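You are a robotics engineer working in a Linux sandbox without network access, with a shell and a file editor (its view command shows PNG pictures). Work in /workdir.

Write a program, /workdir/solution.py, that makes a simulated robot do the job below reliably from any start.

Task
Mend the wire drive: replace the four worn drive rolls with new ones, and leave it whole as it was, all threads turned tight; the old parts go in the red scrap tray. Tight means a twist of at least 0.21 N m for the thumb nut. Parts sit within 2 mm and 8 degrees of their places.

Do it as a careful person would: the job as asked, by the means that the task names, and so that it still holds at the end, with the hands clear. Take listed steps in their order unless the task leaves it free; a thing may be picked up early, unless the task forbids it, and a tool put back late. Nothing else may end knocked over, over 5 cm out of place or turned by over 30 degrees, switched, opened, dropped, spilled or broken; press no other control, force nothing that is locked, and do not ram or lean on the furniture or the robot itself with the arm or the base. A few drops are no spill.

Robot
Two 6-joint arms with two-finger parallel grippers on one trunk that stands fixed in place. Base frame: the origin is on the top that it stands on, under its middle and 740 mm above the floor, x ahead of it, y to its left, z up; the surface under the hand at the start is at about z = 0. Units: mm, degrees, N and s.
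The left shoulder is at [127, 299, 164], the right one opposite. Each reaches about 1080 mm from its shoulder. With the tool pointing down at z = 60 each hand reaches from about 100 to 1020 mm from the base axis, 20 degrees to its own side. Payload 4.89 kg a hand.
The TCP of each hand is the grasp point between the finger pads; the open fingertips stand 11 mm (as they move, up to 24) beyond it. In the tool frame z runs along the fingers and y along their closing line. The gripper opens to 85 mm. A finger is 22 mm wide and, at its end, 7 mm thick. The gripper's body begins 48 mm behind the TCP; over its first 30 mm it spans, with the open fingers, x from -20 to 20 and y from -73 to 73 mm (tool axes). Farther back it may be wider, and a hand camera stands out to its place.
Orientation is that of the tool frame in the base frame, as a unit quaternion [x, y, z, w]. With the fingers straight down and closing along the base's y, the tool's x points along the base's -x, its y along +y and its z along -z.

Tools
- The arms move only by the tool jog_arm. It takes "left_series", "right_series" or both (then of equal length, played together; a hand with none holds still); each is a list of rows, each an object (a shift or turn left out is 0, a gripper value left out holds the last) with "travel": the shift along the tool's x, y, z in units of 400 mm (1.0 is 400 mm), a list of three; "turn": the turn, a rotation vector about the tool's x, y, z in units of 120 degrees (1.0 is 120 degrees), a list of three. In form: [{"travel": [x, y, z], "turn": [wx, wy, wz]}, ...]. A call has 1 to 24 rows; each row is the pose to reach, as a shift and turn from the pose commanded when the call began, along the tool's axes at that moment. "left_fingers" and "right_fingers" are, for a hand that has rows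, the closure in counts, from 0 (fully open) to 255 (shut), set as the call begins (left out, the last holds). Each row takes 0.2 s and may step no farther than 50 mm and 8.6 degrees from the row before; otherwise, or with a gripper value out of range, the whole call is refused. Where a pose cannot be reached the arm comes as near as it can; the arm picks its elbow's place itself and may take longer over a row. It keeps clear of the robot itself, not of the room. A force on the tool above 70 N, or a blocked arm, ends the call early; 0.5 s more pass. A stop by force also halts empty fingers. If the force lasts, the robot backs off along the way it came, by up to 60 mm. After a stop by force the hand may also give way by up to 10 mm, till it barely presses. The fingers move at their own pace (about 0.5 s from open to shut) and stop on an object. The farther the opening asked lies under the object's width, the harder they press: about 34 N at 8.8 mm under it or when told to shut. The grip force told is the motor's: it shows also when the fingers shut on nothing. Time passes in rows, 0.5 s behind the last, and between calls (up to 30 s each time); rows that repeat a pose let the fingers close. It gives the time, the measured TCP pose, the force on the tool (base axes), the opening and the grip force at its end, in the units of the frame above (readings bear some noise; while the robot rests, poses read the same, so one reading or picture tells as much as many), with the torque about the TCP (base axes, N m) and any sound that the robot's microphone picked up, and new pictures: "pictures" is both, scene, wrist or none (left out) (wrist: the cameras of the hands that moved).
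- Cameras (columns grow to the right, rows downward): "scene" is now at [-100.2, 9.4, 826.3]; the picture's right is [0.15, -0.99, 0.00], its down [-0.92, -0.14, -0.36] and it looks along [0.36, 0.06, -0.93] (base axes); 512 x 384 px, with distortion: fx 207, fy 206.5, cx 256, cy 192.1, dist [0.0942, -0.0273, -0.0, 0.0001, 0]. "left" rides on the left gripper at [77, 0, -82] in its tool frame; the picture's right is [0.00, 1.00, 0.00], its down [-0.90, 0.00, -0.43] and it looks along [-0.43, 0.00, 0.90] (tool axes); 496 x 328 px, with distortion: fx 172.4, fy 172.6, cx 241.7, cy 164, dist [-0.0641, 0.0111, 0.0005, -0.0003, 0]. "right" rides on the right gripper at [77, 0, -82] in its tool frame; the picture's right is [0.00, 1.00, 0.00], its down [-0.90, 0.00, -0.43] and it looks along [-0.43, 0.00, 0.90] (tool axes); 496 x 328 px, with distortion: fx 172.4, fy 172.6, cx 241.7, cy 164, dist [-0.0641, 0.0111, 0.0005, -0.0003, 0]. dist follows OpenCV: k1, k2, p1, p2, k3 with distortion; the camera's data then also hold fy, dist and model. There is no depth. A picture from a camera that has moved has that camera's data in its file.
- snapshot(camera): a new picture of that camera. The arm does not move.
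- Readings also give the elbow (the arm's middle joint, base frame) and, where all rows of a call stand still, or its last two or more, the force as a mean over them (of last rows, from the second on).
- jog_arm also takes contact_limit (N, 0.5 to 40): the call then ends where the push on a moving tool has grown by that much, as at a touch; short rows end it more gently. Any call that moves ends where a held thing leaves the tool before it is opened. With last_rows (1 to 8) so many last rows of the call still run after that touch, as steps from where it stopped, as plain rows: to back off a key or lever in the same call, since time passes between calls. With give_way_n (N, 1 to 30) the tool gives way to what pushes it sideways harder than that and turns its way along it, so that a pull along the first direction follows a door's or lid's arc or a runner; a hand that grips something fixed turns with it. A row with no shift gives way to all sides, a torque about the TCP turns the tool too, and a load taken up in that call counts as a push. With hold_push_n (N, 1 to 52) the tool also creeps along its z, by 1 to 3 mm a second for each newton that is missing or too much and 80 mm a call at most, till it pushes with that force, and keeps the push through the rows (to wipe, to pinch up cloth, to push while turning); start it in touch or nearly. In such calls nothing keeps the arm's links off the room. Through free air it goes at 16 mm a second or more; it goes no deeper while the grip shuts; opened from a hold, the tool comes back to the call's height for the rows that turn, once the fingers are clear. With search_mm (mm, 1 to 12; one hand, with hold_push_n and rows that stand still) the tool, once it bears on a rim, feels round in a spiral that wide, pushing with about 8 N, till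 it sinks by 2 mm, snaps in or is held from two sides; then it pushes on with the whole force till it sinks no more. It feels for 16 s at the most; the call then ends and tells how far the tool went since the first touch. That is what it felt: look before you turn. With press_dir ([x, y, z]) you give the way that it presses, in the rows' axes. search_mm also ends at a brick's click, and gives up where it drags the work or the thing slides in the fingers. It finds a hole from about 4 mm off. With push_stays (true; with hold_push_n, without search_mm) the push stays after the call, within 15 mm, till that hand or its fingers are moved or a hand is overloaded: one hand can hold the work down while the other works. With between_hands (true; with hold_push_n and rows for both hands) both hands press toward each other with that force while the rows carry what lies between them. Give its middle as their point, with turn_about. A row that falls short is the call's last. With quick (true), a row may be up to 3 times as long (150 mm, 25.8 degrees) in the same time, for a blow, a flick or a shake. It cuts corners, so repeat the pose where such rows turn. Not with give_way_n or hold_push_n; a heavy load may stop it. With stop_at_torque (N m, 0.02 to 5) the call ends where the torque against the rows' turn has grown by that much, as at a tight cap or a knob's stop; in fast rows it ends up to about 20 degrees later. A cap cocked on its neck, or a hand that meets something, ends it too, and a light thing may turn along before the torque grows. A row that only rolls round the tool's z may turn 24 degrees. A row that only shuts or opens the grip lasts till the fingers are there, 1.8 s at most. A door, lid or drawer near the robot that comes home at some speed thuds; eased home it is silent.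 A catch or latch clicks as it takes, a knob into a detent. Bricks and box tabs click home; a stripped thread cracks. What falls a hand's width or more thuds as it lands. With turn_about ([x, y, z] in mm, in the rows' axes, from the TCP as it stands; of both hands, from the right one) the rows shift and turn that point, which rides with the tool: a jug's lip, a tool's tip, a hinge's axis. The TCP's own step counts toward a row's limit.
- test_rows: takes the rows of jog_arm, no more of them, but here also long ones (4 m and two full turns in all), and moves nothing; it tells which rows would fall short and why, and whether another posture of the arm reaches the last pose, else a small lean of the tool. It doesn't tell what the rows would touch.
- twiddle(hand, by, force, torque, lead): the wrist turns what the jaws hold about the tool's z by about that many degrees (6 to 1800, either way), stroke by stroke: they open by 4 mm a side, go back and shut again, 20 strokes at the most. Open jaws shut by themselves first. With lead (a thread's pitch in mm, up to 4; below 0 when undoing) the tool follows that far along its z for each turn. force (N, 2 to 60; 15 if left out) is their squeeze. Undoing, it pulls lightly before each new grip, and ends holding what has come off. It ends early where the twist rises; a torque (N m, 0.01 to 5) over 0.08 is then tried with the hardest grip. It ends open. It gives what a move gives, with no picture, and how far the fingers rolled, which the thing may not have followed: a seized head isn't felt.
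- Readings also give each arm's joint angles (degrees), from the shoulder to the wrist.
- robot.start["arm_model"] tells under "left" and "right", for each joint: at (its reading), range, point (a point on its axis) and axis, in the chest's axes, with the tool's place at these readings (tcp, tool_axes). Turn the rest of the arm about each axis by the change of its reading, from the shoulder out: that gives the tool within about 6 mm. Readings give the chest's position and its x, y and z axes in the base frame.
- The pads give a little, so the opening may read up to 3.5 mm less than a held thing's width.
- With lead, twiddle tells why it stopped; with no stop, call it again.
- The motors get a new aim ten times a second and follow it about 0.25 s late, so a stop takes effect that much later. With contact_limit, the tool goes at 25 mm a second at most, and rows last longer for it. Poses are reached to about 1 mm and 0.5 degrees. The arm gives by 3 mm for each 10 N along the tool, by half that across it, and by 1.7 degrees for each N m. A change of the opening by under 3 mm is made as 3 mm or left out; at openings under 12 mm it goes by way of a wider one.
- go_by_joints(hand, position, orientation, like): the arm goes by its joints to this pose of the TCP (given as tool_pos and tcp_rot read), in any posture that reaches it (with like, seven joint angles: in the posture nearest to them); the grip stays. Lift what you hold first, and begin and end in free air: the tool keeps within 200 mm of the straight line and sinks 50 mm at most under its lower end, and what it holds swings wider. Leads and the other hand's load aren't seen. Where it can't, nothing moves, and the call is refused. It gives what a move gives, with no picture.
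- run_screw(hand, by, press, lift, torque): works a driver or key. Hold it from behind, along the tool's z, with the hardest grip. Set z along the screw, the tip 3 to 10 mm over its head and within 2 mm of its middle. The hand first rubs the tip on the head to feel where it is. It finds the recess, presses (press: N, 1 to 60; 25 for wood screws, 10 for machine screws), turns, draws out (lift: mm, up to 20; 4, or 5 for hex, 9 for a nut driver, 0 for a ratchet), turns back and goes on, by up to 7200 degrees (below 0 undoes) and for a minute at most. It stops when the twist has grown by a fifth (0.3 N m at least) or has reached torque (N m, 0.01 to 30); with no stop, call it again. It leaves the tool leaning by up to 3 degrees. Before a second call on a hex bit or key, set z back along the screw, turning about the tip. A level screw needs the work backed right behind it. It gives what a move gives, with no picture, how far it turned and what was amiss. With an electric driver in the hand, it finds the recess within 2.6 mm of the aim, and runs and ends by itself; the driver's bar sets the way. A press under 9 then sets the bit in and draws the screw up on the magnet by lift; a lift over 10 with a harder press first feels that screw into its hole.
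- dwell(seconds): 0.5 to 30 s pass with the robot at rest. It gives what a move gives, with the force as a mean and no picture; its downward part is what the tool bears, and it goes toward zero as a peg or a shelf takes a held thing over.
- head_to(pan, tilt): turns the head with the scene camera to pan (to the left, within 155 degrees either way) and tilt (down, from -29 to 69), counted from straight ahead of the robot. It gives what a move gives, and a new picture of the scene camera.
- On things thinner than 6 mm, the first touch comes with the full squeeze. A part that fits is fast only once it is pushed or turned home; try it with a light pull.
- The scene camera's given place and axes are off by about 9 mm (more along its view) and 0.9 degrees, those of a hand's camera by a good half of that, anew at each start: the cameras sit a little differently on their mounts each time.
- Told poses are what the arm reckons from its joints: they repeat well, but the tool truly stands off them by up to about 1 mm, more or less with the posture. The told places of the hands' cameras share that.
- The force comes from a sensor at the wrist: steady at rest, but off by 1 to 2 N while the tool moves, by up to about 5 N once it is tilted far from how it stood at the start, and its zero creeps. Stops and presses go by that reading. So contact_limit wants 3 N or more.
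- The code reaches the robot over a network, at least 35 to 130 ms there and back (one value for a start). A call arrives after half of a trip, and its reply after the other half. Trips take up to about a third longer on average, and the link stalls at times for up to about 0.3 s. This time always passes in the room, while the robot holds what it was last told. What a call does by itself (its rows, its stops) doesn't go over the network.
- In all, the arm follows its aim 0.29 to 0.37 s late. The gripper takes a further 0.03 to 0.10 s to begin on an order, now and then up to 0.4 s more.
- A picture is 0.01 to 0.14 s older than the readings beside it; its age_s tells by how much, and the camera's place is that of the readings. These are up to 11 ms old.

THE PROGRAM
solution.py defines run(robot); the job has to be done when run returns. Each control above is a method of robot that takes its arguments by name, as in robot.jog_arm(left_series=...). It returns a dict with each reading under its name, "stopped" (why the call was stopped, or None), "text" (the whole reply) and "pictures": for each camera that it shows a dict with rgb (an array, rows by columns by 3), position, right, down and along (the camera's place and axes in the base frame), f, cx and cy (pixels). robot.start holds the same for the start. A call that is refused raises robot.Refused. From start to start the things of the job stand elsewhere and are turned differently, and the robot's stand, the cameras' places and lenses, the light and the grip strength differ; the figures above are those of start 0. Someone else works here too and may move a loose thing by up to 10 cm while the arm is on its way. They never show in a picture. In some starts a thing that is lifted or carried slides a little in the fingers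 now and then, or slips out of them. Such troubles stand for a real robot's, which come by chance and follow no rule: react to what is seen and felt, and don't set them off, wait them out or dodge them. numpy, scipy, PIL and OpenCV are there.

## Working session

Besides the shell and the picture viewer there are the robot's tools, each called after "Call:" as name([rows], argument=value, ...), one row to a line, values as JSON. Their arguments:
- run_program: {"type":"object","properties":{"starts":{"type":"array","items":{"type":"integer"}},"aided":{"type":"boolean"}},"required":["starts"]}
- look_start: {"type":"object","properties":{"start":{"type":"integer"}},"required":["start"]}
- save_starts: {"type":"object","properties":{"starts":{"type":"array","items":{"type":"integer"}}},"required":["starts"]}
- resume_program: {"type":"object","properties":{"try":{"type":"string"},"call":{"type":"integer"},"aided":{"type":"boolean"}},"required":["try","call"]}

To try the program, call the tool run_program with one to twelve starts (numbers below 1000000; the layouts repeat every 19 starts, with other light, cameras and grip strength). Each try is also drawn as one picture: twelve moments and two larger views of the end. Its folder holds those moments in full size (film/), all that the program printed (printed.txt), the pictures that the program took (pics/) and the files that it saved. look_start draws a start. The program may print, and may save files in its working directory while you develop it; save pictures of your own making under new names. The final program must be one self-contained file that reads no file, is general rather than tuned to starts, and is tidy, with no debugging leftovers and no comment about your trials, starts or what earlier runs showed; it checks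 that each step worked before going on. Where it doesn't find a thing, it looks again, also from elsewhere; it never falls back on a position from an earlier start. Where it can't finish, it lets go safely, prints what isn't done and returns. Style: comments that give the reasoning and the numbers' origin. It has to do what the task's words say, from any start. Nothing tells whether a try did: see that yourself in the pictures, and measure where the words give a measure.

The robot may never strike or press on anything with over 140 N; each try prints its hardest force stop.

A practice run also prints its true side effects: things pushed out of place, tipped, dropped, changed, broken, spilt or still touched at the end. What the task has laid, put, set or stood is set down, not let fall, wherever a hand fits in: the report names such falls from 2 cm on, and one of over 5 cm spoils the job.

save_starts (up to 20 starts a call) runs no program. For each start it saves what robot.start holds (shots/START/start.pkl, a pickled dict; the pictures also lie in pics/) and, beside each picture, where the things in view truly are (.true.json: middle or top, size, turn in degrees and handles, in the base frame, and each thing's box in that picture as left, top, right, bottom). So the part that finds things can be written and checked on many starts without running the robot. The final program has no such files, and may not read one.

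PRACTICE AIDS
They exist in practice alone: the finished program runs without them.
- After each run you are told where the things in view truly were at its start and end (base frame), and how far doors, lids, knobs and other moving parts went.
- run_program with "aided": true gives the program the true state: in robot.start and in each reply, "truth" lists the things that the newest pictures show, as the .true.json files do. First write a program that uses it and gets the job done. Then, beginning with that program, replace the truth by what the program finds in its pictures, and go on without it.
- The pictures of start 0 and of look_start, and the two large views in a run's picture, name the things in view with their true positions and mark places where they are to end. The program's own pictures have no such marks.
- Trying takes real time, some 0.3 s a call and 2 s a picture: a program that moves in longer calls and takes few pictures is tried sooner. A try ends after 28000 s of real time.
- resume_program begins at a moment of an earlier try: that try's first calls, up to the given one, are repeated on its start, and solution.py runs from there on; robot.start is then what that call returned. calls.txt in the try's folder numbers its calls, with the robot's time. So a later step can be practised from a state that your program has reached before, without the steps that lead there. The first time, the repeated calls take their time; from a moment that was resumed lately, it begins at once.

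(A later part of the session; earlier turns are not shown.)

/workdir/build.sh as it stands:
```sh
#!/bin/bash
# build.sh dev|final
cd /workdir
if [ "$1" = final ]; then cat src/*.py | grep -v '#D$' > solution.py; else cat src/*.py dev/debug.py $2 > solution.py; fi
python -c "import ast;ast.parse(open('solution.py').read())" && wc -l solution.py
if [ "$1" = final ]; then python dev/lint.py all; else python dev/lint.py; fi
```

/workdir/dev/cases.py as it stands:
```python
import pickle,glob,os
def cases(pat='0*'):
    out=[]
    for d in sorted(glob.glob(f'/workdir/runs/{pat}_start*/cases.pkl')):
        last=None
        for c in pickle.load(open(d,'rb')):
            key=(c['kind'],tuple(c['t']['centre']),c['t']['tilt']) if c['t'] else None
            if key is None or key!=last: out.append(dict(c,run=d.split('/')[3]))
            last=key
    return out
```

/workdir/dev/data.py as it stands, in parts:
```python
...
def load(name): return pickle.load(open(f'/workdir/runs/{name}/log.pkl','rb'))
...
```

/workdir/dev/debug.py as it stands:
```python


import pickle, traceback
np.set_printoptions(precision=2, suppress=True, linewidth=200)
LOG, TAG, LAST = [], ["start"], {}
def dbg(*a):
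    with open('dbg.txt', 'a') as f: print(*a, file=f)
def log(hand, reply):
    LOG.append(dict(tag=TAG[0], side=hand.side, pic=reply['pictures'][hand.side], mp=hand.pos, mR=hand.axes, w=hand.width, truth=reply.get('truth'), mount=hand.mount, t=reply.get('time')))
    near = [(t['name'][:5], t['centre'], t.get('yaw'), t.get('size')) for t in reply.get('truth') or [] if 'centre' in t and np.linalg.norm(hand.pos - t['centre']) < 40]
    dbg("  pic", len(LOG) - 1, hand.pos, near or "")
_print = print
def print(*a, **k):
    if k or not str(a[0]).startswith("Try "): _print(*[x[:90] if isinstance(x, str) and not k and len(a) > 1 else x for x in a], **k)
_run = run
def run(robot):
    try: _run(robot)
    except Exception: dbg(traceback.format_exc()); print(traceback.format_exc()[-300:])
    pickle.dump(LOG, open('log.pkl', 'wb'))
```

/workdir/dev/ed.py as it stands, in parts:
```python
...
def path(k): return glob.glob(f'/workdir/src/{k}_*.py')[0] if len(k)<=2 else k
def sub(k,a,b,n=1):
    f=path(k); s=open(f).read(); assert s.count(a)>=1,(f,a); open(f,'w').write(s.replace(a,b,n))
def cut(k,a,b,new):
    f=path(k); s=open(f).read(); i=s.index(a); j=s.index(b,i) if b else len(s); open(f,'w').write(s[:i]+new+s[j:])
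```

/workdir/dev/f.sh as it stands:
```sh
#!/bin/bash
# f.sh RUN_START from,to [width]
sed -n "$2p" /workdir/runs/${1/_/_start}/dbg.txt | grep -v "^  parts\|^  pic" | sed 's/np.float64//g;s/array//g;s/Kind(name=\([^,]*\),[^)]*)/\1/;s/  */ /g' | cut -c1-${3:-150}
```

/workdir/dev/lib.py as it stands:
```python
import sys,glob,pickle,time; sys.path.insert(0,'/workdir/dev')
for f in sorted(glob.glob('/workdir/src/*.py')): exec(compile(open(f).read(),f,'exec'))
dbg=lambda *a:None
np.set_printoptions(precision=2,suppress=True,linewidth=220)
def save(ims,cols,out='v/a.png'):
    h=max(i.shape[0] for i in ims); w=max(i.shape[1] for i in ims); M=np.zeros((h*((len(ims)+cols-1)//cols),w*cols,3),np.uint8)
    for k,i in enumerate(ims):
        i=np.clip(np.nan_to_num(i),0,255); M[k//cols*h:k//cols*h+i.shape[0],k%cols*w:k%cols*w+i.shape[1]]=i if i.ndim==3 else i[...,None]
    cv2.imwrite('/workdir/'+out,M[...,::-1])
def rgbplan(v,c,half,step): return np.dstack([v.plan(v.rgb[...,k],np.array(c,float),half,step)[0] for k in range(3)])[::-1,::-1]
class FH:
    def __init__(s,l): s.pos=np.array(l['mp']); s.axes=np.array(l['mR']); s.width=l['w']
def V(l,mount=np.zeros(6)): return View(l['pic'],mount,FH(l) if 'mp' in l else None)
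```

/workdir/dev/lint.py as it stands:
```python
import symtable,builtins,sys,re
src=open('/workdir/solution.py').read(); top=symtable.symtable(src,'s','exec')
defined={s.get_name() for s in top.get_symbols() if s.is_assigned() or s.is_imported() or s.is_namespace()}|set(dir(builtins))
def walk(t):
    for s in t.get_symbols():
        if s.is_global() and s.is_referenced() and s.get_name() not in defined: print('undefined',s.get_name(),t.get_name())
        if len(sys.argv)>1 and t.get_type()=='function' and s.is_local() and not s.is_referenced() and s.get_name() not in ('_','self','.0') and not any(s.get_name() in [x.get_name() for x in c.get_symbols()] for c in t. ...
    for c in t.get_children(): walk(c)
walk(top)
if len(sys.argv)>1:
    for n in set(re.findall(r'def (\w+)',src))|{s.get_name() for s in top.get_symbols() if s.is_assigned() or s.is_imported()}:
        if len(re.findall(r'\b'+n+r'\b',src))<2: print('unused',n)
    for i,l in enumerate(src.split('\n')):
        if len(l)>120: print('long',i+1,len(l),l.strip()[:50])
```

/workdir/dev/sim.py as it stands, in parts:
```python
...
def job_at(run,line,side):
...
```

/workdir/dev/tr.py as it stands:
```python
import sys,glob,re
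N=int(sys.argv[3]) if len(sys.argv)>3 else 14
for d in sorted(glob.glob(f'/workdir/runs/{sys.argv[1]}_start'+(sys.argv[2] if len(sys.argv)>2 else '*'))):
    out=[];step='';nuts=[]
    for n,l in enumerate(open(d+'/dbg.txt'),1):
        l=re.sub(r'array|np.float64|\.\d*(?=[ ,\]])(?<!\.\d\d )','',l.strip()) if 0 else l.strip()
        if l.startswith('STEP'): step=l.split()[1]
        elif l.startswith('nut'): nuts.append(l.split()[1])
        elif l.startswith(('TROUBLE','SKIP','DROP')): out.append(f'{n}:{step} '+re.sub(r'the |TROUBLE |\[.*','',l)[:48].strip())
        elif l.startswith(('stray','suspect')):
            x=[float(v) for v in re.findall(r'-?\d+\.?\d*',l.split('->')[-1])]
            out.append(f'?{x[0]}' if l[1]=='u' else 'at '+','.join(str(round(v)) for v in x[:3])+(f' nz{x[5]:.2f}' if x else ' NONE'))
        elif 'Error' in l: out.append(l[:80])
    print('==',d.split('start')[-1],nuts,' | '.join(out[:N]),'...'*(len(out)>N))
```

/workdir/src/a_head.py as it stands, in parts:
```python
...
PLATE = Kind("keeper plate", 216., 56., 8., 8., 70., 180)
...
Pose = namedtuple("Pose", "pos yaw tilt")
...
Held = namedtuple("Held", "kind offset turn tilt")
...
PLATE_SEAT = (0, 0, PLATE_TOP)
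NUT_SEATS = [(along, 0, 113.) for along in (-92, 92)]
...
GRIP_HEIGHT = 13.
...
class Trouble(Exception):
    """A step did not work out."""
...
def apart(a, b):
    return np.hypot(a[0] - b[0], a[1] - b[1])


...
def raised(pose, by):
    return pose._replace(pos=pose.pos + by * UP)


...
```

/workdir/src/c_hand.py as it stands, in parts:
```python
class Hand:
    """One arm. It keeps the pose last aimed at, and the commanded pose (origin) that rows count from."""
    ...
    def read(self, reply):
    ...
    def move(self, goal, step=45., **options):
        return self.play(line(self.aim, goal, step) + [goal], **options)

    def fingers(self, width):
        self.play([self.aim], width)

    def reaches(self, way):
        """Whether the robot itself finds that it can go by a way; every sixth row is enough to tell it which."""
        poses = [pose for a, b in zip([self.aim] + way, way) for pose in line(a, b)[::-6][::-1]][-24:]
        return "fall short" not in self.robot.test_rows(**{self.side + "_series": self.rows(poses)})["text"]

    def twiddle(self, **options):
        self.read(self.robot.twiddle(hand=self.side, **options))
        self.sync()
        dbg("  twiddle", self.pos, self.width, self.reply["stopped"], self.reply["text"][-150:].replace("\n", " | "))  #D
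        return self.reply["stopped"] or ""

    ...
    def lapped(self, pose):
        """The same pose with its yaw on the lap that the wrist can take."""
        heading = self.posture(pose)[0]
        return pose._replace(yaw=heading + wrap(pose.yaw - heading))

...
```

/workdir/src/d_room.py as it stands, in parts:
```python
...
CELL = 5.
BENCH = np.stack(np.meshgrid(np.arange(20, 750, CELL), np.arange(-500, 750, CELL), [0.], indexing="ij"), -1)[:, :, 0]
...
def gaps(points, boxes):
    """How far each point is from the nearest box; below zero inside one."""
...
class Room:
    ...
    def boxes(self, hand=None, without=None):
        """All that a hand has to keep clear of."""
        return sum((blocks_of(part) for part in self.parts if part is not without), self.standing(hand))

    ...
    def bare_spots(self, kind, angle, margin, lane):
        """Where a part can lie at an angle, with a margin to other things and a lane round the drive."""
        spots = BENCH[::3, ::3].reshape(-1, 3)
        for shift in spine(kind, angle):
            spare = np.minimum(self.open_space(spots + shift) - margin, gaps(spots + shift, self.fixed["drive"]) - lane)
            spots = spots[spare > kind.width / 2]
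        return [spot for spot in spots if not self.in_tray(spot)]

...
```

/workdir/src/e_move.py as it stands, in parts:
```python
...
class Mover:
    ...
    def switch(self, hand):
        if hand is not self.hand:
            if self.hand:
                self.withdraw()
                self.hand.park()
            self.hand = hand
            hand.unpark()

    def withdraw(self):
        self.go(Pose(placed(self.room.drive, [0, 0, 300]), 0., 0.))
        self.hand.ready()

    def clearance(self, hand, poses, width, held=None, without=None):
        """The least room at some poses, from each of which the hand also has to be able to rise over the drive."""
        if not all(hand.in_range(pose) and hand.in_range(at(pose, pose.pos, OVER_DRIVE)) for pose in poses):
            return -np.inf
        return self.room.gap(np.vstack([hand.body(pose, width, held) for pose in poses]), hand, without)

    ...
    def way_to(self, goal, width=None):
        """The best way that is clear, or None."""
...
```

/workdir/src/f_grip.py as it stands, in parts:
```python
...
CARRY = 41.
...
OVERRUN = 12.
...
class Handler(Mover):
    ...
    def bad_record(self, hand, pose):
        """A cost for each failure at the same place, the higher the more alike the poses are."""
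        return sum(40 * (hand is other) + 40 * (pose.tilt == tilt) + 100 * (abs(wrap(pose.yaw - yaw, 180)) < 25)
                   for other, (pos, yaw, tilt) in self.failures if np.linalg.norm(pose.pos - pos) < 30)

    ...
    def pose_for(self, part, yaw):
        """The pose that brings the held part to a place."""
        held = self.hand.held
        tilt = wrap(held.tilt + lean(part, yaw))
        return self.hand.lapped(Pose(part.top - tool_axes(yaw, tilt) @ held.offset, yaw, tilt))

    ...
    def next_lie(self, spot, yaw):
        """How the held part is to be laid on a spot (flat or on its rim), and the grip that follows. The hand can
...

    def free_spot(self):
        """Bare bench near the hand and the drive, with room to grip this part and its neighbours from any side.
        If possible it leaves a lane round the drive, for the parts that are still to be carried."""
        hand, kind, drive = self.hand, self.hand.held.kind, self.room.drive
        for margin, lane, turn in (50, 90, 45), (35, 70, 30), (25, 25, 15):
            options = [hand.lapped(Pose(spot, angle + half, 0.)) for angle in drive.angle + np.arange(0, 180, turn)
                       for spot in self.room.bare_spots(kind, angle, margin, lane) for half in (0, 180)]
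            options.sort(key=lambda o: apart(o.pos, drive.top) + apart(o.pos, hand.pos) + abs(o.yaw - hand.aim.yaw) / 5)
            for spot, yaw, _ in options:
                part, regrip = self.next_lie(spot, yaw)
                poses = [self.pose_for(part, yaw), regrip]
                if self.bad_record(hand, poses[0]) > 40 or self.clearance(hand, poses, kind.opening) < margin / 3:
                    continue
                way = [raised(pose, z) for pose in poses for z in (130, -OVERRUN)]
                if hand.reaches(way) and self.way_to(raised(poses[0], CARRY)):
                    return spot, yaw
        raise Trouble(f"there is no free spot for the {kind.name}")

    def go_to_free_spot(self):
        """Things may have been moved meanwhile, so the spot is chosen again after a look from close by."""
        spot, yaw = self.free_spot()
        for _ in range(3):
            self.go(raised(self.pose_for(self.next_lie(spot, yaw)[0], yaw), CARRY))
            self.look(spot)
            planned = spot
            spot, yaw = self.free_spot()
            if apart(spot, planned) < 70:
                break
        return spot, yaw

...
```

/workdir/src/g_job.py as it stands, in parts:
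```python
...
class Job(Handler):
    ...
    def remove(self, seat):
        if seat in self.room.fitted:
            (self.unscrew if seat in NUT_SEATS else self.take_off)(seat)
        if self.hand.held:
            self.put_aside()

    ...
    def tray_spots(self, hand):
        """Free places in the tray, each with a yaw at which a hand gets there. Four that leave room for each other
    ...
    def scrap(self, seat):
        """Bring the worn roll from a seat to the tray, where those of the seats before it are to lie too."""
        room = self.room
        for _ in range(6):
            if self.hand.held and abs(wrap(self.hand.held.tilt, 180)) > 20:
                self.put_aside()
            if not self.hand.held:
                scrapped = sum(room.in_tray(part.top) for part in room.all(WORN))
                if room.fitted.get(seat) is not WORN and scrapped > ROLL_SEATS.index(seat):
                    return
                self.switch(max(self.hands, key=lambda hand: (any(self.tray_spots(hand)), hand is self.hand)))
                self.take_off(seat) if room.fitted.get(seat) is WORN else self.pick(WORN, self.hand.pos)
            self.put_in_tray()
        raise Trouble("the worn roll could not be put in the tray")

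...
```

```bash
cd /workdir && cat > dev/t30.py <<'EOF'
import sys; sys.path.insert(0,'/workdir/dev')
exec(open('/workdir/dev/sim.py').read())
def draw(j,name='v/a.png',extra=()):
    r=j.room
    img=np.zeros(BENCH.shape[:2]+(3,),np.uint8)
    img[r.bare>0]=(200,170,110); img[r.familiar==0]=(90,40,40)
    g=gaps(BENCH.reshape(-1,3)+[0,0,2],r.boxes()).reshape(BENCH.shape[:2]); img[g<0]=(60,60,200)
    for pts,c in extra:
        for p in pts:
            i,k=((np.array(p[:2])-BENCH[0,0,:2])/CELL).round().astype(int); img[i,k]=c
    img=cv2.resize(img[::-1,::-1],None,fx=4,fy=4,interpolation=cv2.INTER_NEAREST)
    cv2.imwrite(name,img[...,::-1])
if __name__=='__main__':
    T=open('runs/022_start6/dbg.txt').readlines(); n=[i for i,l in enumerate(T) if 'no free spot' in l][0]
    j=job_at('022_6',n,'r'); r=j.room
    print([(p.kind.name,p.top.round()) for p in r.parts])
    ex=[]
    for margin,lane,turn in (50, 90, 45), (35, 70, 30), (25, 25, 15),(15,15,15):
        S=[(a,s) for a in r.drive.angle+np.arange(0,180,turn) for s in r.bare_spots(PLATE,a,margin,lane)]
        print(margin,len(S),[(round(a),s[:2].tolist()) for a,s in S[::max(1,len(S)//12)]])
        ex.insert(0,([s for a,s in S],(0,255-margin*3,0)))
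    draw(j,extra=ex)
EOF
OMP_NUM_THREADS=1 python dev/t30.py
```

```text
[('thumb nut', array([363., 387.,  18.])), ('thumb nut', array([126., 265.,  18.])), ('new roll', array([131., 167.,  12.])), ('new roll', array([490., 386.,  12.])), ('new roll', array([334., 304.,  12.])), ('new roll', array([297., 448.,  12.])), ('scrap tray', array([253., -93.,  30.])), ('thumb nut', array([ 232., -344.,   18.]))]
50 14 [(180, [215.0, 565.0]), (180, [230.0, 550.0]), (180, [230.0, 565.0]), (180, [230.0, 580.0]), (180, [245.0, 550.0]), (180, [245.0, 565.0]), (180, [245.0, 580.0]), (180, [260.0, 550.0]), (180, [260.0, 565.0]), (180, [275.0, 550.0]), (180, [275.0, 565.0]), (180, [290.0, 550.0]), (180, [290.0, 565.0]), (180, [305.0, 550.0])]
35 82 [(90, [200.0, 415.0]), (90, [200.0, 505.0]), (150, [290.0, 550.0]), (150, [320.0, 565.0]), (150, [350.0, 550.0]), (150, [380.0, 520.0]), (180, [215.0, 565.0]), (180, [230.0, 580.0]), (180, [245.0, 595.0]), (180, [275.0, 550.0]), (180, [290.0, 580.0]), (180, [320.0, 565.0]), (180, [515.0, -185.0]), (210, [260.0, 550.0])]
25 403 [(90, [110.0, -215.0]), (105, [170.0, 535.0]), (120, [185.0, 505.0]), (135, [365.0, 505.0]), (150, [320.0, 520.0]), (165, [200.0, 565.0]), (165, [320.0, 550.0]), (180, [200.0, 565.0]), (180, [290.0, 580.0]), (180, [530.0, 460.0]), (195, [260.0, 535.0]), (210, [290.0, 535.0]), (255, [215.0, 520.0])]
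15 861 [(90, [65.0, 160.0]), (90, [230.0, 445.0]), (105, [215.0, 475.0]), (120, [380.0, 505.0]), (135, [425.0, 535.0]), (150, [395.0, 490.0]), (165, [290.0, 550.0]), (165, [560.0, 445.0]), (180, [320.0, 580.0]), (180, [605.0, 445.0]), (195, [365.0, 535.0]), (225, [245.0, 550.0]), (255, [230.0, 505.0])]
```

View /workdir/v/a.png

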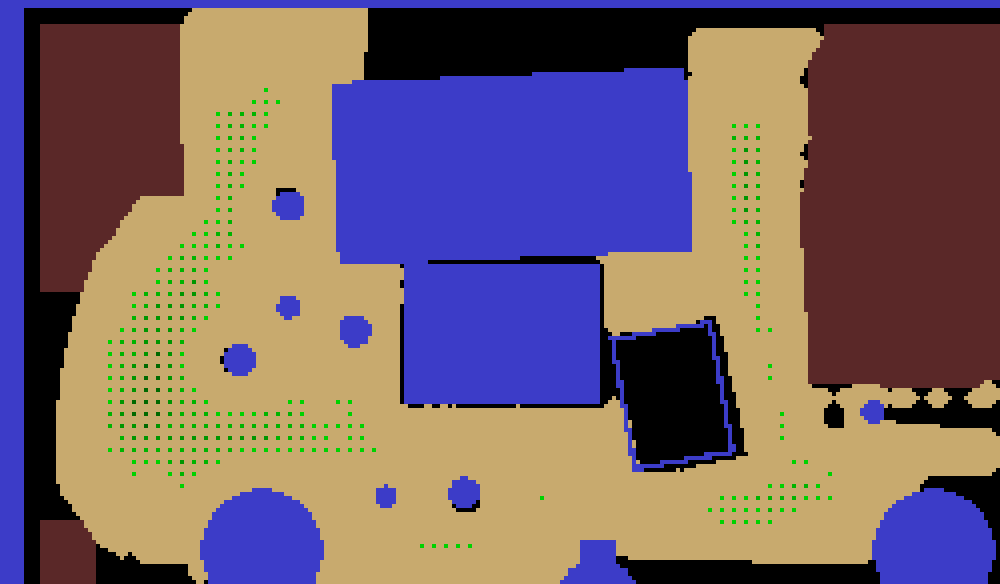

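```bash
cd /workdir && cat > dev/t31.py <<'EOF'
import sys; sys.path.insert(0,'/workdir/dev')
__name__='x'; exec(open('/workdir/dev/t30.py').read())
from collections import Counter
T=open('runs/022_start6/dbg.txt').readlines(); n=[i for i,l in enumerate(T) if 'no free spot' in l][0]
j=job_at('022_6',n,'r'); r=j.room; hand=j.hand
for s in NUT_SEATS+[PLATE_SEAT]: del r.fitted[s]
hand.aim=Pose(np.array([300,120,140.]),90.,0.); hand.pos=hand.aim.pos; hand.yaw=90; hand.width=56
hand.held=Held(PLATE,np.array([0,0,13.]),0.,0.)
for margin,lane,turn in (50, 90, 45), (35, 70, 30), (25, 25, 15):
    C=Counter(); ok=[]
    for a in r.drive.angle+np.arange(0,180,turn):
        for s in r.bare_spots(PLATE,a,margin,lane):
            for half in 0,180:
                yaw=hand.lapped(Pose(s,a+half,0)).yaw
                part,regrip=j.next_lie(s,yaw); poses=[j.pose_for(part,yaw),regrip]
                c=j.clearance(hand,poses,70)
                if c<-1e3: C['range']+=1
                elif c<margin/3: C['room']+=1
                elif len(ok)<12:
                    w=j.way_to(raised(poses[0],CARRY)); C['way' if not w else 'ok']+=1; ok.append((s[:2].tolist(),round(yaw),bool(w)))
                else: C['more']+=1
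    print(margin,C,ok)
EOF
time OMP_NUM_THREADS=1 python dev/t31.py; grep -n "test_rows" runs/022_start6/calls.txt | sed -n '60,66p' | cut -c1-300; grep -c test_rows runs/022_start6/calls.txt
```

```text
50 Counter({'range': 28}) []
35 Counter({'range': 156, 'room': 8}) []
25 Counter({'range': 744, 'room': 62}) []
39
real	0m1.630s
user	0m1.508s
sys	0m0.131s
```

```bash
cd /workdir && cat > /tmp/e1.py <<'EOF'
exec(open('/workdir/dev/ed.py').read())
cut('f','    def free_spot(self):','    def go_to_free_spot(self):','''    def spots(self, hand, kind):
        """Bare bench where a hand has room round a part, as margin, place and yaw. Wide margins come first, with a
        lane round the drive for the parts still to be carried; among these, what is near the hand and the drive."""
        drive = self.room.drive
        for margin, lane, turn in (50, 90, 45), (35, 70, 30), (25, 25, 15), (12, 12, 15):
            options = [hand.lapped(Pose(spot, angle + half, 0.)) for angle in drive.angle + np.arange(0, 180, turn)
                       for spot in self.room.bare_spots(kind, angle, margin, lane) for half in (0, 180)]
            options.sort(key=lambda o: apart(o.pos, drive.top) + apart(o.pos, hand.pos) + abs(o.yaw - hand.aim.yaw) / 5)
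            for option in options:
                if self.clearance(hand, [raised(option, kind.height + GRIP_HEIGHT)], kind.opening) > margin / 3:
                    yield margin, option.pos, option.yaw

    def free_spot(self):
        """The first spot at which the held part can be laid down as it is held, and be gripped again."""
        hand, kind = self.hand, self.hand.held.kind
        for margin, spot, yaw in self.spots(hand, kind):
            part, regrip = self.next_lie(spot, yaw)
            poses = [self.pose_for(part, yaw), regrip]
            if self.bad_record(hand, poses[0]) > 40 or self.clearance(hand, poses, kind.opening) < margin / 4:
                continue
            way = [raised(pose, z) for pose in poses for z in (130, -OVERRUN)]
            if hand.reaches(way) and self.way_to(raised(poses[0], CARRY)):
                return spot, yaw
        raise Trouble(f"there is no free spot for the {kind.name}")

''')
sub('g','''        if seat in self.room.fitted:
            (self.unscrew if seat in NUT_SEATS else self.take_off)(seat)
''','''        """Take a nut or the plate off and lay it aside, with a hand that has room for that."""
        def roomy(hand):
            return any(margin > 20 for margin, _, _ in self.spots(hand, self.room.fitted[seat]))

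        if seat in self.room.fitted:
            self.switch_if_better(roomy)
            (self.unscrew if seat in NUT_SEATS else self.take_off)(seat)
''')
sub('g','''                self.switch(max(self.hands, key=lambda hand: (any(self.tray_spots(hand)), hand is self.hand)))
''','''                self.switch_if_better(lambda hand: any(self.tray_spots(hand)))
''')
sub('e','''    def withdraw(self):
''','''    def switch_if_better(self, suits):
        self.switch(max(self.hands, key=lambda hand: (suits(hand), hand is self.hand)))

    def withdraw(self):
''')
EOF
cat dev/ed.py; python /tmp/e1.py; sed -n '/def spots/,/def put_aside/p' src/f_grip.py | tail -18; dev/f.sh 022_16 1,1000 170 | grep -n "TROUBLE\|STOP\|DROP\|stray\|drag\|STEP" | cut -c1-170
```

```text
import glob
def path(k): return glob.glob(f'/workdir/src/{k}_*.py')[0] if len(k)<=2 else k
def sub(k,a,b,n=1):
    f=path(k); s=open(f).read(); assert s.count(a)>=1,(f,a); open(f,'w').write(s.replace(a,b,n))
def cut(k,a,b,new):
    f=path(k); s=open(f).read(); i=s.index(a); j=s.index(b,i) if b else len(s); open(f,'w').write(s[:i]+new+s[j:])
            way = [raised(pose, z) for pose in poses for z in (130, -OVERRUN)]
            if hand.reaches(way) and self.way_to(raised(poses[0], CARRY)):
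                return spot, yaw
        raise Trouble(f"there is no free spot for the {kind.name}")

    def go_to_free_spot(self):
        """Things may have been moved meanwhile, so the spot is chosen again after a look from close by."""
        spot, yaw = self.free_spot()
        for _ in range(3):
            self.go(raised(self.pose_for(self.next_lie(spot, yaw)[0], yaw), CARRY))
            self.look(spot)
            planned = spot
            spot, yaw = self.free_spot()
            if apart(spot, planned) < 70:
                break
        return spot, yaw

    def put_aside(self):
22:STEP remove ((-92, 0, 113.0),) 109
32:STEP remove ((92, 0, 113.0),) 313
42:STEP remove ((0, 0, 95.0),) 529
46:DROP keeper plate [ 421.09 -210.44 139. ]
47:TROUBLE practice drop [ 432.1 -232.4 159.1] 550.7
48:STEP remove ((0, 0, 95.0),) 551
58: stray keeper plate (([ 433.92, -234.03, 4. ]), ([0., 0., 1.]))
67:STEP read_shafts () 621
71:STEP check_tray () 626
73:STEP scrap ((-38, 20.5, 86.0),) 629
81:STEP scrap ((-38, -20.5, 86.0),) 658
84:STOP [320.5 -17.6 121.4] time: 666.1 | left_tool_pos: [-73.9, 242.6, 722.5] | left_tcp_rot: [0.707, 0.707, -0.002, -0.001] | left_ft_force: [0.8, -0.4, 0.2] | left_ft_
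85:TROUBLE the right arm stopped in row 7 (right hand): the held thing left the tool [320.5 -17.6 121.4] 666.1
86:STEP scrap ((-38, -20.5, 86.0),) 666
96: stray worn roll (([321.29, -17.65, 79.92]), ([-0. , 0.01, 1. ]))
101:DROP worn roll [247.64 -17.74 139.67]
102:TROUBLE practice drop [227.9 -18.1 160. ] 736.5
103:STEP scrap ((-38, -20.5, 86.0),) 736
166: stray worn roll None
174:TROUBLE the worn roll isn't to be seen [216.6 269.9 319.8] 1071.1
175:STEP scrap ((-38, -20.5, 86.0),) 1071
236: stray worn roll None
244:TROUBLE the worn roll isn't to be seen [216.3 270.5 319.7] 1395.7
245:STEP scrap ((-38, -20.5, 86.0),) 1396
300: stray worn roll None
309:TROUBLE the worn roll isn't to be seen [216.7 270. 320.4] 1695.8
310:STEP scrap ((-38, -20.5, 86.0),) 1696
364: stray worn roll None
372:TROUBLE the worn roll isn't to be seen [216.3 269.6 319. ] 1990.9
373:STEP scrap ((-38, -20.5, 86.0),) 1991
434: stray worn roll None
443:TROUBLE the worn roll isn't to be seen [215.5 269.8 319.6] 2323.4
444:STEP scrap ((-38, -20.5, 86.0),) 2323
503: stray worn roll None
512:TROUBLE the worn roll isn't to be seen [216.4 269.5 320.4] 2659.7
513:STEP scrap ((-38, -20.5, 86.0),) 2660
```

```bash
cd /workdir && python dev/tr.py 022 16 60 | cut -c1-2500; ls runs/022_start16; cat runs/022_start16/printed.txt | tail -5; python - <<'EOF'
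import pickle,numpy as np
L=pickle.load(open('/workdir/runs/022_start16/log.pkl','rb'))
last={}
for i,l in enumerate(L):
    for t in l.get('truth') or []:
        if 'leaflet' in t['name'] or 'sheet' in t['name'] or 'worn' in t['name']:
            c=np.array(t.get('centre') or t.get('top')); k=t['name']
            if k not in last or np.linalg.norm(last[k]-c)>5: print(i,l['tag'],round(l['t']),k,c,l['mp'].round())
            last[k]=c
EOF
```

```text
== 16 [] 74:remove DROP keeper plate | 75:remove practice drop | ?1.38 | at 434,-234,4 nz1.00 | 132:scrap right arm stopped in row 7 (right hand): held th | ?1.08 | at 321,-18,80 nz1.00 | 156:scrap DROP worn roll | 157:scrap practice drop | ?0.0 | ?0.0 | ?0.32 | ?0.32 | ?0.3 | ?0.5 | ?0.48 | ?0.45 | at  NONE | 297:scrap worn roll isn't to be seen | ?0.49 | ?0.5 | ?0.0 | ?0.0 | ?0.31 | ?0.44 | ?0.49 | at  NONE | 431:scrap worn roll isn't to be seen | ?0.49 | ?0.5 | ?0.0 | ?0.31 | ?0.0 | ?0.46 | at  NONE | 556:scrap worn roll isn't to be seen | ?0.48 | ?0.49 | ?0.0 | ?0.0 | ?0.31 | ?0.45 | at  NONE | 679:scrap worn roll isn't to be seen | ?0.48 | ?0.48 | ?0.0 | ?0.32 | ?0.0 | ?0.44 | ?0.23 | at  NONE | 814:scrap worn roll isn't to be seen | ?0.49 | ?0.48 | ?0.0 | ?0.31 | ?0.3 | ?0.45 | ?0.32 ...
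calls.txt
dbg.txt
film
film.png
log.pkl
pics
printed.txt
solution.py
Stopped: the thumb nut does not come off. Not done: thumb nut on, thumb nut on, look into the tray, count the worn rolls, stand clearTraceback (most recent call last):
  File "<stdin>", line 8, in <module>
TypeError: type NoneType doesn't define __round__ method
```

```bash
cd /workdir && cat > dev/moves.py <<'EOF'
import pickle,numpy as np,sys
L=pickle.load(open('/workdir/runs/%s/log.pkl'%sys.argv[1].replace('_','_start'),'rb'))
last={}
for i,l in enumerate(L):
    for t in l.get('truth') or []:
        if any(w in t['name'] for w in sys.argv[2:]):
            c=np.array(t.get('centre') or t.get('top')); k=t['name']
            if k not in last or np.linalg.norm(last[k]-c)>5: print(i,l['tag'],k,c,t.get('size'),'hand',l['mp'].round())
            last[k]=c
EOF
python dev/moves.py 022_16 leaflet sheet worn old nut| cut -c1-130 | awk 'NR>7' | head -70; dev/f.sh 022_16 800,3000 170 | grep "TROUBLE\|STOP\|DROP\|stray\|drag" | cut -c1-150
```

```text
2 start thumb nut [300. 112. 104.] [30.0, 30.0, 18.0] hand [302.  26. 160.]
2 start thumb nut [300. -72. 104.] [30.0, 30.0, 18.0] hand [302.  26. 160.]
2 start worn drive roll [279.  58.  80.] [40.0, 40.0, 12.0] hand [302.  26. 160.]
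2 start worn drive roll [279. -18.  80.] [40.0, 40.0, 12.0] hand [302.  26. 160.]
2 start worn drive roll [320.  58.  80.] [40.0, 40.0, 12.0] hand [302.  26. 160.]
2 start worn drive roll [320. -18.  80.] [40.0, 40.0, 12.0] hand [302.  26. 160.]
3 start thumb nut [300. 112. 104.] [30.0, 30.0, 18.0] hand [378. -51. 159.]
3 start thumb nut [300. -72. 104.] [30.0, 30.0, 18.0] hand [378. -51. 159.]
3 start worn drive roll [279.  58.  80.] [40.0, 40.0, 12.0] hand [378. -51. 159.]
3 start worn drive roll [279. -18.  80.] [40.0, 40.0, 12.0] hand [378. -51. 159.]
3 start worn drive roll [320.  58.  80.] [40.0, 40.0, 12.0] hand [378. -51. 159.]
3 start worn drive roll [320. -18.  80.] [40.0, 40.0, 12.0] hand [378. -51. 159.]
4 start thumb nut [300. 112. 104.] [30.0, 30.0, 18.0] hand [379.  93. 160.]
4 start thumb nut [300. -72. 104.] [30.0, 30.0, 18.0] hand [379.  93. 160.]
4 start worn drive roll [279.  58.  80.] [40.0, 40.0, 12.0] hand [379.  93. 160.]
4 start worn drive roll [279. -18.  80.] [40.0, 40.0, 12.0] hand [379.  93. 160.]
4 start worn drive roll [320.  58.  80.] [40.0, 40.0, 12.0] hand [379.  93. 160.]
4 start worn drive roll [320. -18.  80.] [40.0, 40.0, 12.0] hand [379.  93. 160.]
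5 start thumb nut [300. 112. 104.] [30.0, 30.0, 18.0] hand [302.  16. 160.]
5 start thumb nut [300. -72. 104.] [30.0, 30.0, 18.0] hand [302.  16. 160.]
5 start worn drive roll [279.  58.  80.] [40.0, 40.0, 12.0] hand [302.  16. 160.]
5 start worn drive roll [279. -18.  80.] [40.0, 40.0, 12.0] hand [302.  16. 160.]
5 start worn drive roll [320.  58.  80.] [40.0, 40.0, 12.0] hand [302.  16. 160.]
5 start worn drive roll [320. -18.  80.] [40.0, 40.0, 12.0] hand [302.  16. 160.]
6 start thumb nut [300. 112. 104.] [30.0, 30.0, 18.0] hand [224.  22. 160.]
6 start thumb nut [300. -72. 104.] [30.0, 30.0, 18.0] hand [224.  22. 160.]
6 start worn drive roll [279.  58.  80.] [40.0, 40.0, 12.0] hand [224.  22. 160.]
6 start worn drive roll [279. -18.  80.] [40.0, 40.0, 12.0] hand [224.  22. 160.]
6 start worn drive roll [320.  58.  80.] [40.0, 40.0, 12.0] hand [224.  22. 160.]
6 start worn drive roll [320. -18.  80.] [40.0, 40.0, 12.0] hand [224.  22. 160.]
7 start thumb nut [300. 112. 104.] [30.0, 30.0, 18.0] hand [376.  20. 299.]
7 start thumb nut [300. -72. 104.] [30.0, 30.0, 18.0] hand [376.  20. 299.]
7 start worn drive roll [279.  58.  80.] [40.0, 40.0, 12.0] hand [376.  20. 299.]
7 start worn drive roll [279. -18.  80.] [40.0, 40.0, 12.0] hand [376.  20. 299.]
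7 start worn drive roll [320.  58.  80.] [40.0, 40.0, 12.0] hand [376.  20. 299.]
7 start worn drive roll [320. -18.  80.] [40.0, 40.0, 12.0] hand [376.  20. 299.]
8 start thumb nut [300. 112. 104.] [30.0, 30.0, 18.0] hand [303.  21. 159.]
8 start thumb nut [300. -72. 104.] [30.0, 30.0, 18.0] hand [303.  21. 159.]
8 start worn drive roll [279.  58.  80.] [40.0, 40.0, 12.0] hand [303.  21. 159.]
8 start worn drive roll [279. -18.  80.] [40.0, 40.0, 12.0] hand [303.  21. 159.]
8 start worn drive roll [320.  58.  80.] [40.0, 40.0, 12.0] hand [303.  21. 159.]
8 start worn drive roll [320. -18.  80.] [40.0, 40.0, 12.0] hand [303.  21. 159.]
9 start thumb nut [300. 112. 104.] [30.0, 30.0, 18.0] hand [380.  98. 160.]
9 start thumb nut [300. -72. 104.] [30.0, 30.0, 18.0] hand [380.  98. 160.]
9 start worn drive roll [279.  58.  80.] [40.0, 40.0, 12.0] hand [380.  98. 160.]
9 start worn drive roll [279. -18.  80.] [40.0, 40.0, 12.0] hand [380.  98. 160.]
9 start worn drive roll [320.  58.  80.] [40.0, 40.0, 12.0] hand [380.  98. 160.]
9 start worn drive roll [320. -18.  80.] [40.0, 40.0, 12.0] hand [380.  98. 160.]
10 start thumb nut [300. 112. 104.] [30.0, 30.0, 18.0] hand [379. -46. 160.]
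10 start thumb nut [300. -72. 104.] [30.0, 30.0, 18.0] hand [379. -46. 160.]
10 start worn drive roll [279.  58.  80.] [40.0, 40.0, 12.0] hand [379. -46. 160.]
10 start worn drive roll [279. -18.  80.] [40.0, 40.0, 12.0] hand [379. -46. 160.]
10 start worn drive roll [320.  58.  80.] [40.0, 40.0, 12.0] hand [379. -46. 160.]
10 start worn drive roll [320. -18.  80.] [40.0, 40.0, 12.0] hand [379. -46. 160.]
11 start thumb nut [300. 112. 104.] [30.0, 30.0, 18.0] hand [303.  31. 160.]
11 start thumb nut [300. -72. 104.] [30.0, 30.0, 18.0] hand [303.  31. 160.]
11 start worn drive roll [279.  58.  80.] [40.0, 40.0, 12.0] hand [303.  31. 160.]
11 start worn drive roll [279. -18.  80.] [40.0, 40.0, 12.0] hand [303.  31. 160.]
11 start worn drive roll [320.  58.  80.] [40.0, 40.0, 12.0] hand [303.  31. 160.]
11 start worn drive roll [320. -18.  80.] [40.0, 40.0, 12.0] hand [303.  31. 160.]
12 start thumb nut [300. 112. 104.] [30.0, 30.0, 18.0] hand [225.  26. 159.]
12 start thumb nut [300. -72. 104.] [30.0, 30.0, 18.0] hand [225.  26. 159.]
12 start worn drive roll [279.  58.  80.] [40.0, 40.0, 12.0] hand [225.  26. 159.]
12 start worn drive roll [279. -18.  80.] [40.0, 40.0, 12.0] hand [225.  26. 159.]
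12 start worn drive roll [320.  58.  80.] [40.0, 40.0, 12.0] hand [225.  26. 159.]
12 start worn drive roll [320. -18.  80.] [40.0, 40.0, 12.0] hand [225.  26. 159.]
13 start thumb nut [300. 112. 104.] [30.0, 30.0, 18.0] hand [ 377. -180.  320.]
13 start thumb nut [300. -72. 104.] [30.0, 30.0, 18.0] hand [ 377. -180.  320.]
13 start worn drive roll [279.  58.  80.] [40.0, 40.0, 12.0] hand [ 377. -180.  320.]
13 start worn drive roll [279. -18.  80.] [40.0, 40.0, 12.0] hand [ 377. -180.  320.]
TROUBLE the worn roll isn't to be seen [215.5 269.8 319.6] 2323.4
 stray worn roll None
TROUBLE the worn roll isn't to be seen [216.4 269.5 320.4] 2659.7
 stray worn roll (([ 39.73, -68.65, 6. ]), ([0., 0., 1.]))
 drag [-1.9 0.7 -0.21] [ 30. -51.96 0. ] -210 40
TROUBLE the worn roll lies where no hand gets round it [ 70.9 -121.2 35.7] 3002.6
 stray worn roll None
STOP [ 68.9 -110.2 66.3] time: 3346.1 | left_tool_pos: [-73.5, 242.4, 722.3] | left_tcp_rot: [0.708, 0.706, 0.0, 0.0] | left_ft_force: [1.0, -0.7, 0.9
TROUBLE the right arm stopped in row 4 (right hand): the held thing left the tool [ 68.9 -110.2 66.3] 3346.1
 stray worn roll (([ 69.15, -104.2 , 6. ]), ([0., 0., 1.]))
DROP new roll [168.13 -17.98 130.72]
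TROUBLE practice drop [190.6 -17.9 150.7] 3521.9
 stray new roll (([161.14, -13.94, 6. ]), ([0., 0., 1.]))
DROP keeper plate [ 407.5 -182.06 138.58]
TROUBLE practice drop [ 396.7 -162.3 158.9] 3759.1
 stray keeper plate (([ 402.81, -178.71, 4. ]), ([0., 0., 1.]))
DROP thumb nut [300.99 -71.64 147.45]
TROUBLE practice drop [300.2 -71.5 160.4] 3883.1
 stray thumb nut (([300.04, -72.4 , 116.01]), ([0., 0., 1.]))
TROUBLE the thumb nut does not come off [302.2 -69.7 135.6] 4030.1
 stray thumb nut (([300.32, -72.41, 116.29]), ([0., 0., 1.]))
TROUBLE the thumb nut does not come off [301.3 -70.4 135. ] 4175.2
 stray thumb nut (([299.87, -72.01, 115.49]), ([0., 0., 1.]))
TROUBLE the thumb nut does not come off [301.2 -70.3 133.4] 4321.3
 stray thumb nut (([298.91, -71.93, 114.06]), ([0., 0., 1.]))
TROUBLE the thumb nut does not come off [301.8 -69.5 133. ] 4467.3
 stray thumb nut (([299.24, -72.51, 115.35]), ([0., 0., 1.]))
TROUBLE the thumb nut does not come off [300.6 -71. 134.2] 4612.6
 stray thumb nut (([299.36, -72.13, 115.12]), ([0., 0., 1.]))
TROUBLE the thumb nut does not come off [301.6 -70.1 133.8] 4758.6
 stray thumb nut (([299.3 , -72.23, 114.96]), ([0., 0., 1.]))
TROUBLE the thumb nut does not come off [300.2 -71.4 133.6] 4906.0
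 stray thumb nut (([299.1 , -71.84, 114.79]), ([0., 0., 1.]))
TROUBLE the thumb nut does not come off [300.2 -71.7 132.7] 5051.5
 stray thumb nut (([299.95, -72.38, 115.84]), ([0., 0., 1.]))
TROUBLE the thumb nut does not come off [300. -71.7 134.4] 5196.3
 stray thumb nut (([298.65, -72.3 , 114.4 ]), ([0., 0., 1.]))
TROUBLE the thumb nut does not come off [300. -71.9 132.1] 5340.6
 stray thumb nut (([300.14, -71.95, 115.92]), ([0., 0., 1.]))
TROUBLE the thumb nut does not come off [301.2 -70.4 134.6] 5486.3Traceback (most recent call last):
  File "/workdir/dev/moves.py", line 8, in <module>
    if k not in last or np.linalg.norm(last[k]-c)>5: print(i,l['tag'],k,c,t.get('size'),'hand',l['mp'].round())
                                                     ~~~~~^^^^^^^^^^^^^^^^^^^^^^^^^^^^^^^^^^^^^^^^^^^^^^^^^^^^^
BrokenPipeError: [Errno 32] Broken pipe
```

```bash
cd /workdir && python - <<'EOF'
import pickle,numpy as np
L=pickle.load(open('/workdir/runs/022_start16/log.pkl','rb'))
print({t['name'] for l in L for t in l.get('truth') or []})
last=None
for i,l in enumerate(L):
    for t in l.get('truth') or []:
        if 'lea' in t['name']:
            c=np.array(t.get('centre') or t.get('top'))
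            if last is None or np.linalg.norm(last-c)>3: print(i,l['tag'],c,'hand',l['mp'].round(),'prev seen',k if last is not None else 0)
            last=c;k=i
print([ (t['centre'],t['size']) for t in L[-1]['truth'] if 'nut' in t['name']])
EOF
grep -n "twiddle" runs/022_start16/dbg.txt | tail -7 | sed 's/tion.*fingers rolled/ /;s/\[0.0, 1.0.*fingers rolled//' | cut -c1-250
```

```text
{'stop pin', 'keeper plate', 'new drive roll', 'red scrap tray', 'thumb nut', 'thick washer', 'corner block', 'leaflet', 'worn drive roll'}
1 start [604.  28. 133.] hand [372.  30. 300.] prev seen 0
534 fit [636.  36. 133.] hand [ 374. -139.  220.] prev seen 529
[([125.0, 175.0, 9.0], [30.0, 30.0, 18.0]), ([300.0, -72.0, 111.0], [30.0, 30.0, 18.0])]
1732:  twiddle [300.  -72.  132.3] 44.3 the twist at the wrist rose to the torque asked for 1.0, 0.0], [0.0, 0.0, 1.0]] | head pan, tilt: [-0.1, 65.9] | fingers rolled: -56.0 | strokes: 2 | stopped: the twist at the wrist rose to the torque asked for
1733:  twiddle [300.  -71.9 132.1] 44.3 the twist at the wrist rose to the torque asked for 1.0, 0.0], [0.0, 0.0, 1.0]] | head pan, tilt: [-0.1, 65.9] | fingers rolled: -56.0 | strokes: 2 | stopped: the twist at the wrist rose to the torque asked for
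1755:  twiddle [300.1 -71.9 134.5] 44.3 the twist at the wrist rose to the torque asked for 1.0, 0.0], [0.0, 0.0, 1.0]] | head pan, tilt: [-0.1, 65.9] | fingers rolled: -34.0 | strokes: 2 | stopped: the twist at the wrist rose to the torque asked for
1756:  twiddle [300.3 -71.6 134.5] 44.6 the twist at the wrist rose to the torque asked for 1.0, 0.0], [0.0, 0.0, 1.0]] | head pan, tilt: [-0.1, 65.9] | fingers rolled: -55.0 | strokes: 2 | stopped: the twist at the wrist rose to the torque asked for
1757:  twiddle [300.5 -71.2 134.7] 44.6 the twist at the wrist rose to the torque asked for 1.0, 0.0], [0.0, 0.0, 1.0]] | head pan, tilt: [-0.1, 65.9] | fingers rolled: -55.0 | strokes: 2 | stopped: the twist at the wrist rose to the torque asked for
1758:  twiddle [300.8 -70.8 134.7] 44.6 the twist at the wrist rose to the torque asked for 1.0, 0.0], [0.0, 0.0, 1.0]] | head pan, tilt: [-0.1, 65.9] | fingers rolled: -54.0 | strokes: 2 | stopped: the twist at the wrist rose to the torque asked for
1759:  twiddle [301.2 -70.4 134.6] 44.6 the twist at the wrist rose to the torque asked for 1.0, 0.0], [0.0, 0.0, 1.0]] | head pan, tilt: [-0.1, 65.9] | fingers rolled: -55.0 | strokes: 2 | stopped: the twist at the wrist rose to the torque asked for
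```

```bash
cd /workdir && n=$(grep -n "pic 528 " runs/022_start16/dbg.txt | cut -d: -f1); sed -n "$((n-6)),$((n+24))p" runs/022_start16/dbg.txt | sed 's/np.float64//g;s/array//g;s/  */ /g' | cut -c1-210; grep "leaflet\|walls" runs/022_start16/dbg.txt; grep -l "stray thumb nut" runs/0{19,20}_*/dbg.txt | xargs grep "stray thumb nut" | cut -c1-150
```

```text
 seat new roll (0.0, 0.0, 0) [ 0.23 -0.21 0.57] -0.31
 pic 527 [319.7 58. 144.4] 
 measure new roll [320.64 58.27 86.27 0.14 0.25] 1.0
STEP check_rolls () 3732
 go r [(377, -18, 160, 0)] 0
 trim 2 [-0.85 0.3 -3.8 ] [ 0.11 -0.23 0.16]
 pic 528 [376.3 -17.4 156.2] 
 measure new roll [280.1 -17.79 86.8 -0.94 -0.43] 1.0
 measure new roll [320.87 -17.58 86.31 0.49 0.9 ] 1.0
 go r [(377, 58, 160, 0)] 0
 pic 529 [377.5 58.8 159.2] 
 measure new roll [279.64 58.23 86.86 0.6 1.47] 1.0
 measure new roll [320.51 58.2 86.49 0.14 -0.21] 1.0
STEP fit (Kind(name='keeper plate', length=216.0, width=56.0, height=8.0, rim=8.0, opening=70.0, period=180), (0, 0, 95.0)) 3741
 grip right 0 [ 451.1 -270.93 21. ] 0 0 16
 go r [(451, -271, 71, 0)] 0
 pic 530 [ 450.6 -271.4 71.2] 
 parts [('k', 454, -274, 0), ('t', 127, -66, 0), ('w', 235, -216, 0), ('w', 211, -167, 0), ('w', 182, -250, 0), ('w', 156, -196, 0), ('s', 196, -208, 25), ('t', 130, 174, 0), ('t', 234, -444, 0)]
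 measure keeper plate [ 456.39 -274.17 8. 0.13 0. ] 0.64
 grip right 0 [ 456.39 -274.17 21. ] 0 0 16
 go r [(456, -274, 51, 0)] 0
 grasp keeper plate [-0.29 -0.93 -0. ] 56.2
 pic 531 [ 456.1 -275.1 21. ] [('keepe', [456.0, -275.0, 4.0], 180.0, [216.0, 56.0, 8.0])]
 measure keeper plate [ 455.95 -275.08 8.42 0.06 -0.18] 0.52
 held [ 0.1 -0.01 12.58] 0.0 -0.05 moved [ 0.44 -0.01 -0.42]
 go r [(456, -274, 139, 0), (300, 20, 139, 90), (300, 20, 139, 90)] 0
DROP keeper plate [ 407.5 -182.06 138.58]
TROUBLE practice drop [ 396.7 -162.3 158.9] 3759.1
STEP fit (Kind(name='keeper plate', length=216.0, width=56.0, height=8.0, rim=8.0, opening=70.0, period=180), (0, 0, 95.0)) 3759
 go r [(420, -186, 220, 135)] 0
 pic 532 [ 420. -184.6 219.8] 
walls 475.0 615.0
leaflet [521.5   28.81  -0.8 ] 0.8333333333333334
  stray thumb nut (array([166.26, -73.6 ,  12.5 ]), array([0., 0., 1.]))
```

```bash
cd /workdir && grep -n "twiddle" runs/022_start6/calls.txt | head -3 | cut -c1-150; grep -n -A3 "DROP thumb" runs/022_start16/dbg.txt | head -2;  n=$(grep -n "stray thumb" runs/022_start16/dbg.txt | head -1 | cut -d: -f1); sed -n "$n,$((n+7))p" runs/022_start16/dbg.txt | sed 's/tion.*fingers rolled/ /;s/1.0, 0.0\], \[0.0, 0.0, 1.0.*fingers rolled//' | cut -c1-150
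cat > dev/exp_nut.py <<'EOF'

def run(robot):
    hand = Hand(robot, "right")
    def truth():
        r = robot.snapshot(camera="right")
        return [(t['centre'], t.get('size')) for t in r['truth'] if 'nut' in t['name'] and apart(t['centre'], hand.pos) < 40]
    def tw(**k):
        why = hand.twiddle(**k); print("  tw", k['by'], hand.pos, hand.width, why[:30], hand.reply['text'].split('fingers rolled')[1][:22].replace("\n", " "), 'sound' in hand.reply['text'] and hand.reply['text'].split('sound')[1][:40]); return why
    top = Pose(np.array([300., 28., 134.]), 0., 0.)
    for high, dx in ((13, 1.), (13, 0.), (8, .5), (4, 0.), (13, -1.)):
        hand.fingers(19.5)
        hand.move(raised(hand.aim, 10), 6)
        hand.move(Pose(top.pos + [dx, .3, high], 0., 0.), 6)
        hand.fingers(38)
        hand.move(raised(top, 30), width=46)
        print("dropped", high, dx, truth())
        hand.move(raised(top, -1), 4, contact_limit=6)
        hand.fingers(19.5)
        stuck = hand.move(raised(top, 10), 2, contact_limit=10)
        print("  pull stuck", stuck, hand.pos, hand.width)
        if not stuck: continue
        hand.move(raised(top, -1), 2)
        if "come off" in tw(by=-1800, force=20, lead=-1.25, torque=.6): continue
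        tw(by=300, force=20, lead=1.25, torque=.35); print("  ", truth())
        for _ in range(2):
            if "come off" in tw(by=-1800, force=20, lead=-1.25, torque=.6): break
        else:
            print("  still on", truth()); return
EOF
./build.sh dev dev/exp_nut.py | tail -1
```

```text
73:73 182.5 s twiddle
74:74 245.7 s twiddle
75:75 290.8 s twiddle
1473:DROP thumb nut [300.99 -71.64 147.45]
1474-TROUBLE practice drop [300.2 -71.5 160.4] 3883.1
  stray thumb nut (array([300.04, -72.4 , 116.01]), array([0., 0., 1.]))
  go r [(300, -72, 160, 180)] 0
  twiddle [300.4 -71.2 135.5] 44.3 the twist at the wrist rose to the torque asked for : -34.0 | strokes: 2 | stopped: the twist at the wrist rose to 
  twiddle [300.4 -71.4 135.5] 44.6 the twist at the wrist rose to the torque asked for : -56.0 | strokes: 2 | stopped: the twist at the wrist rose to 
  twiddle [300.9 -70.8 135.5] 44.3 the twist at the wrist rose to the torque asked for : -53.0 | strokes: 2 | stopped: the twist at the wrist rose to 
  twiddle [301.8 -70.1 135.5] 44.6 the twist at the wrist rose to the torque asked for : -55.0 | strokes: 2 | stopped: the twist at the wrist rose to 
  twiddle [302.2 -69.7 135.6] 44.6 the twist at the wrist rose to the torque asked for : -56.0 | strokes: 2 | stopped: the twist at the wrist rose to 
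TROUBLE the thumb nut does not come off [302.2 -69.7 135.6] 4030.1
1784 solution.py
```

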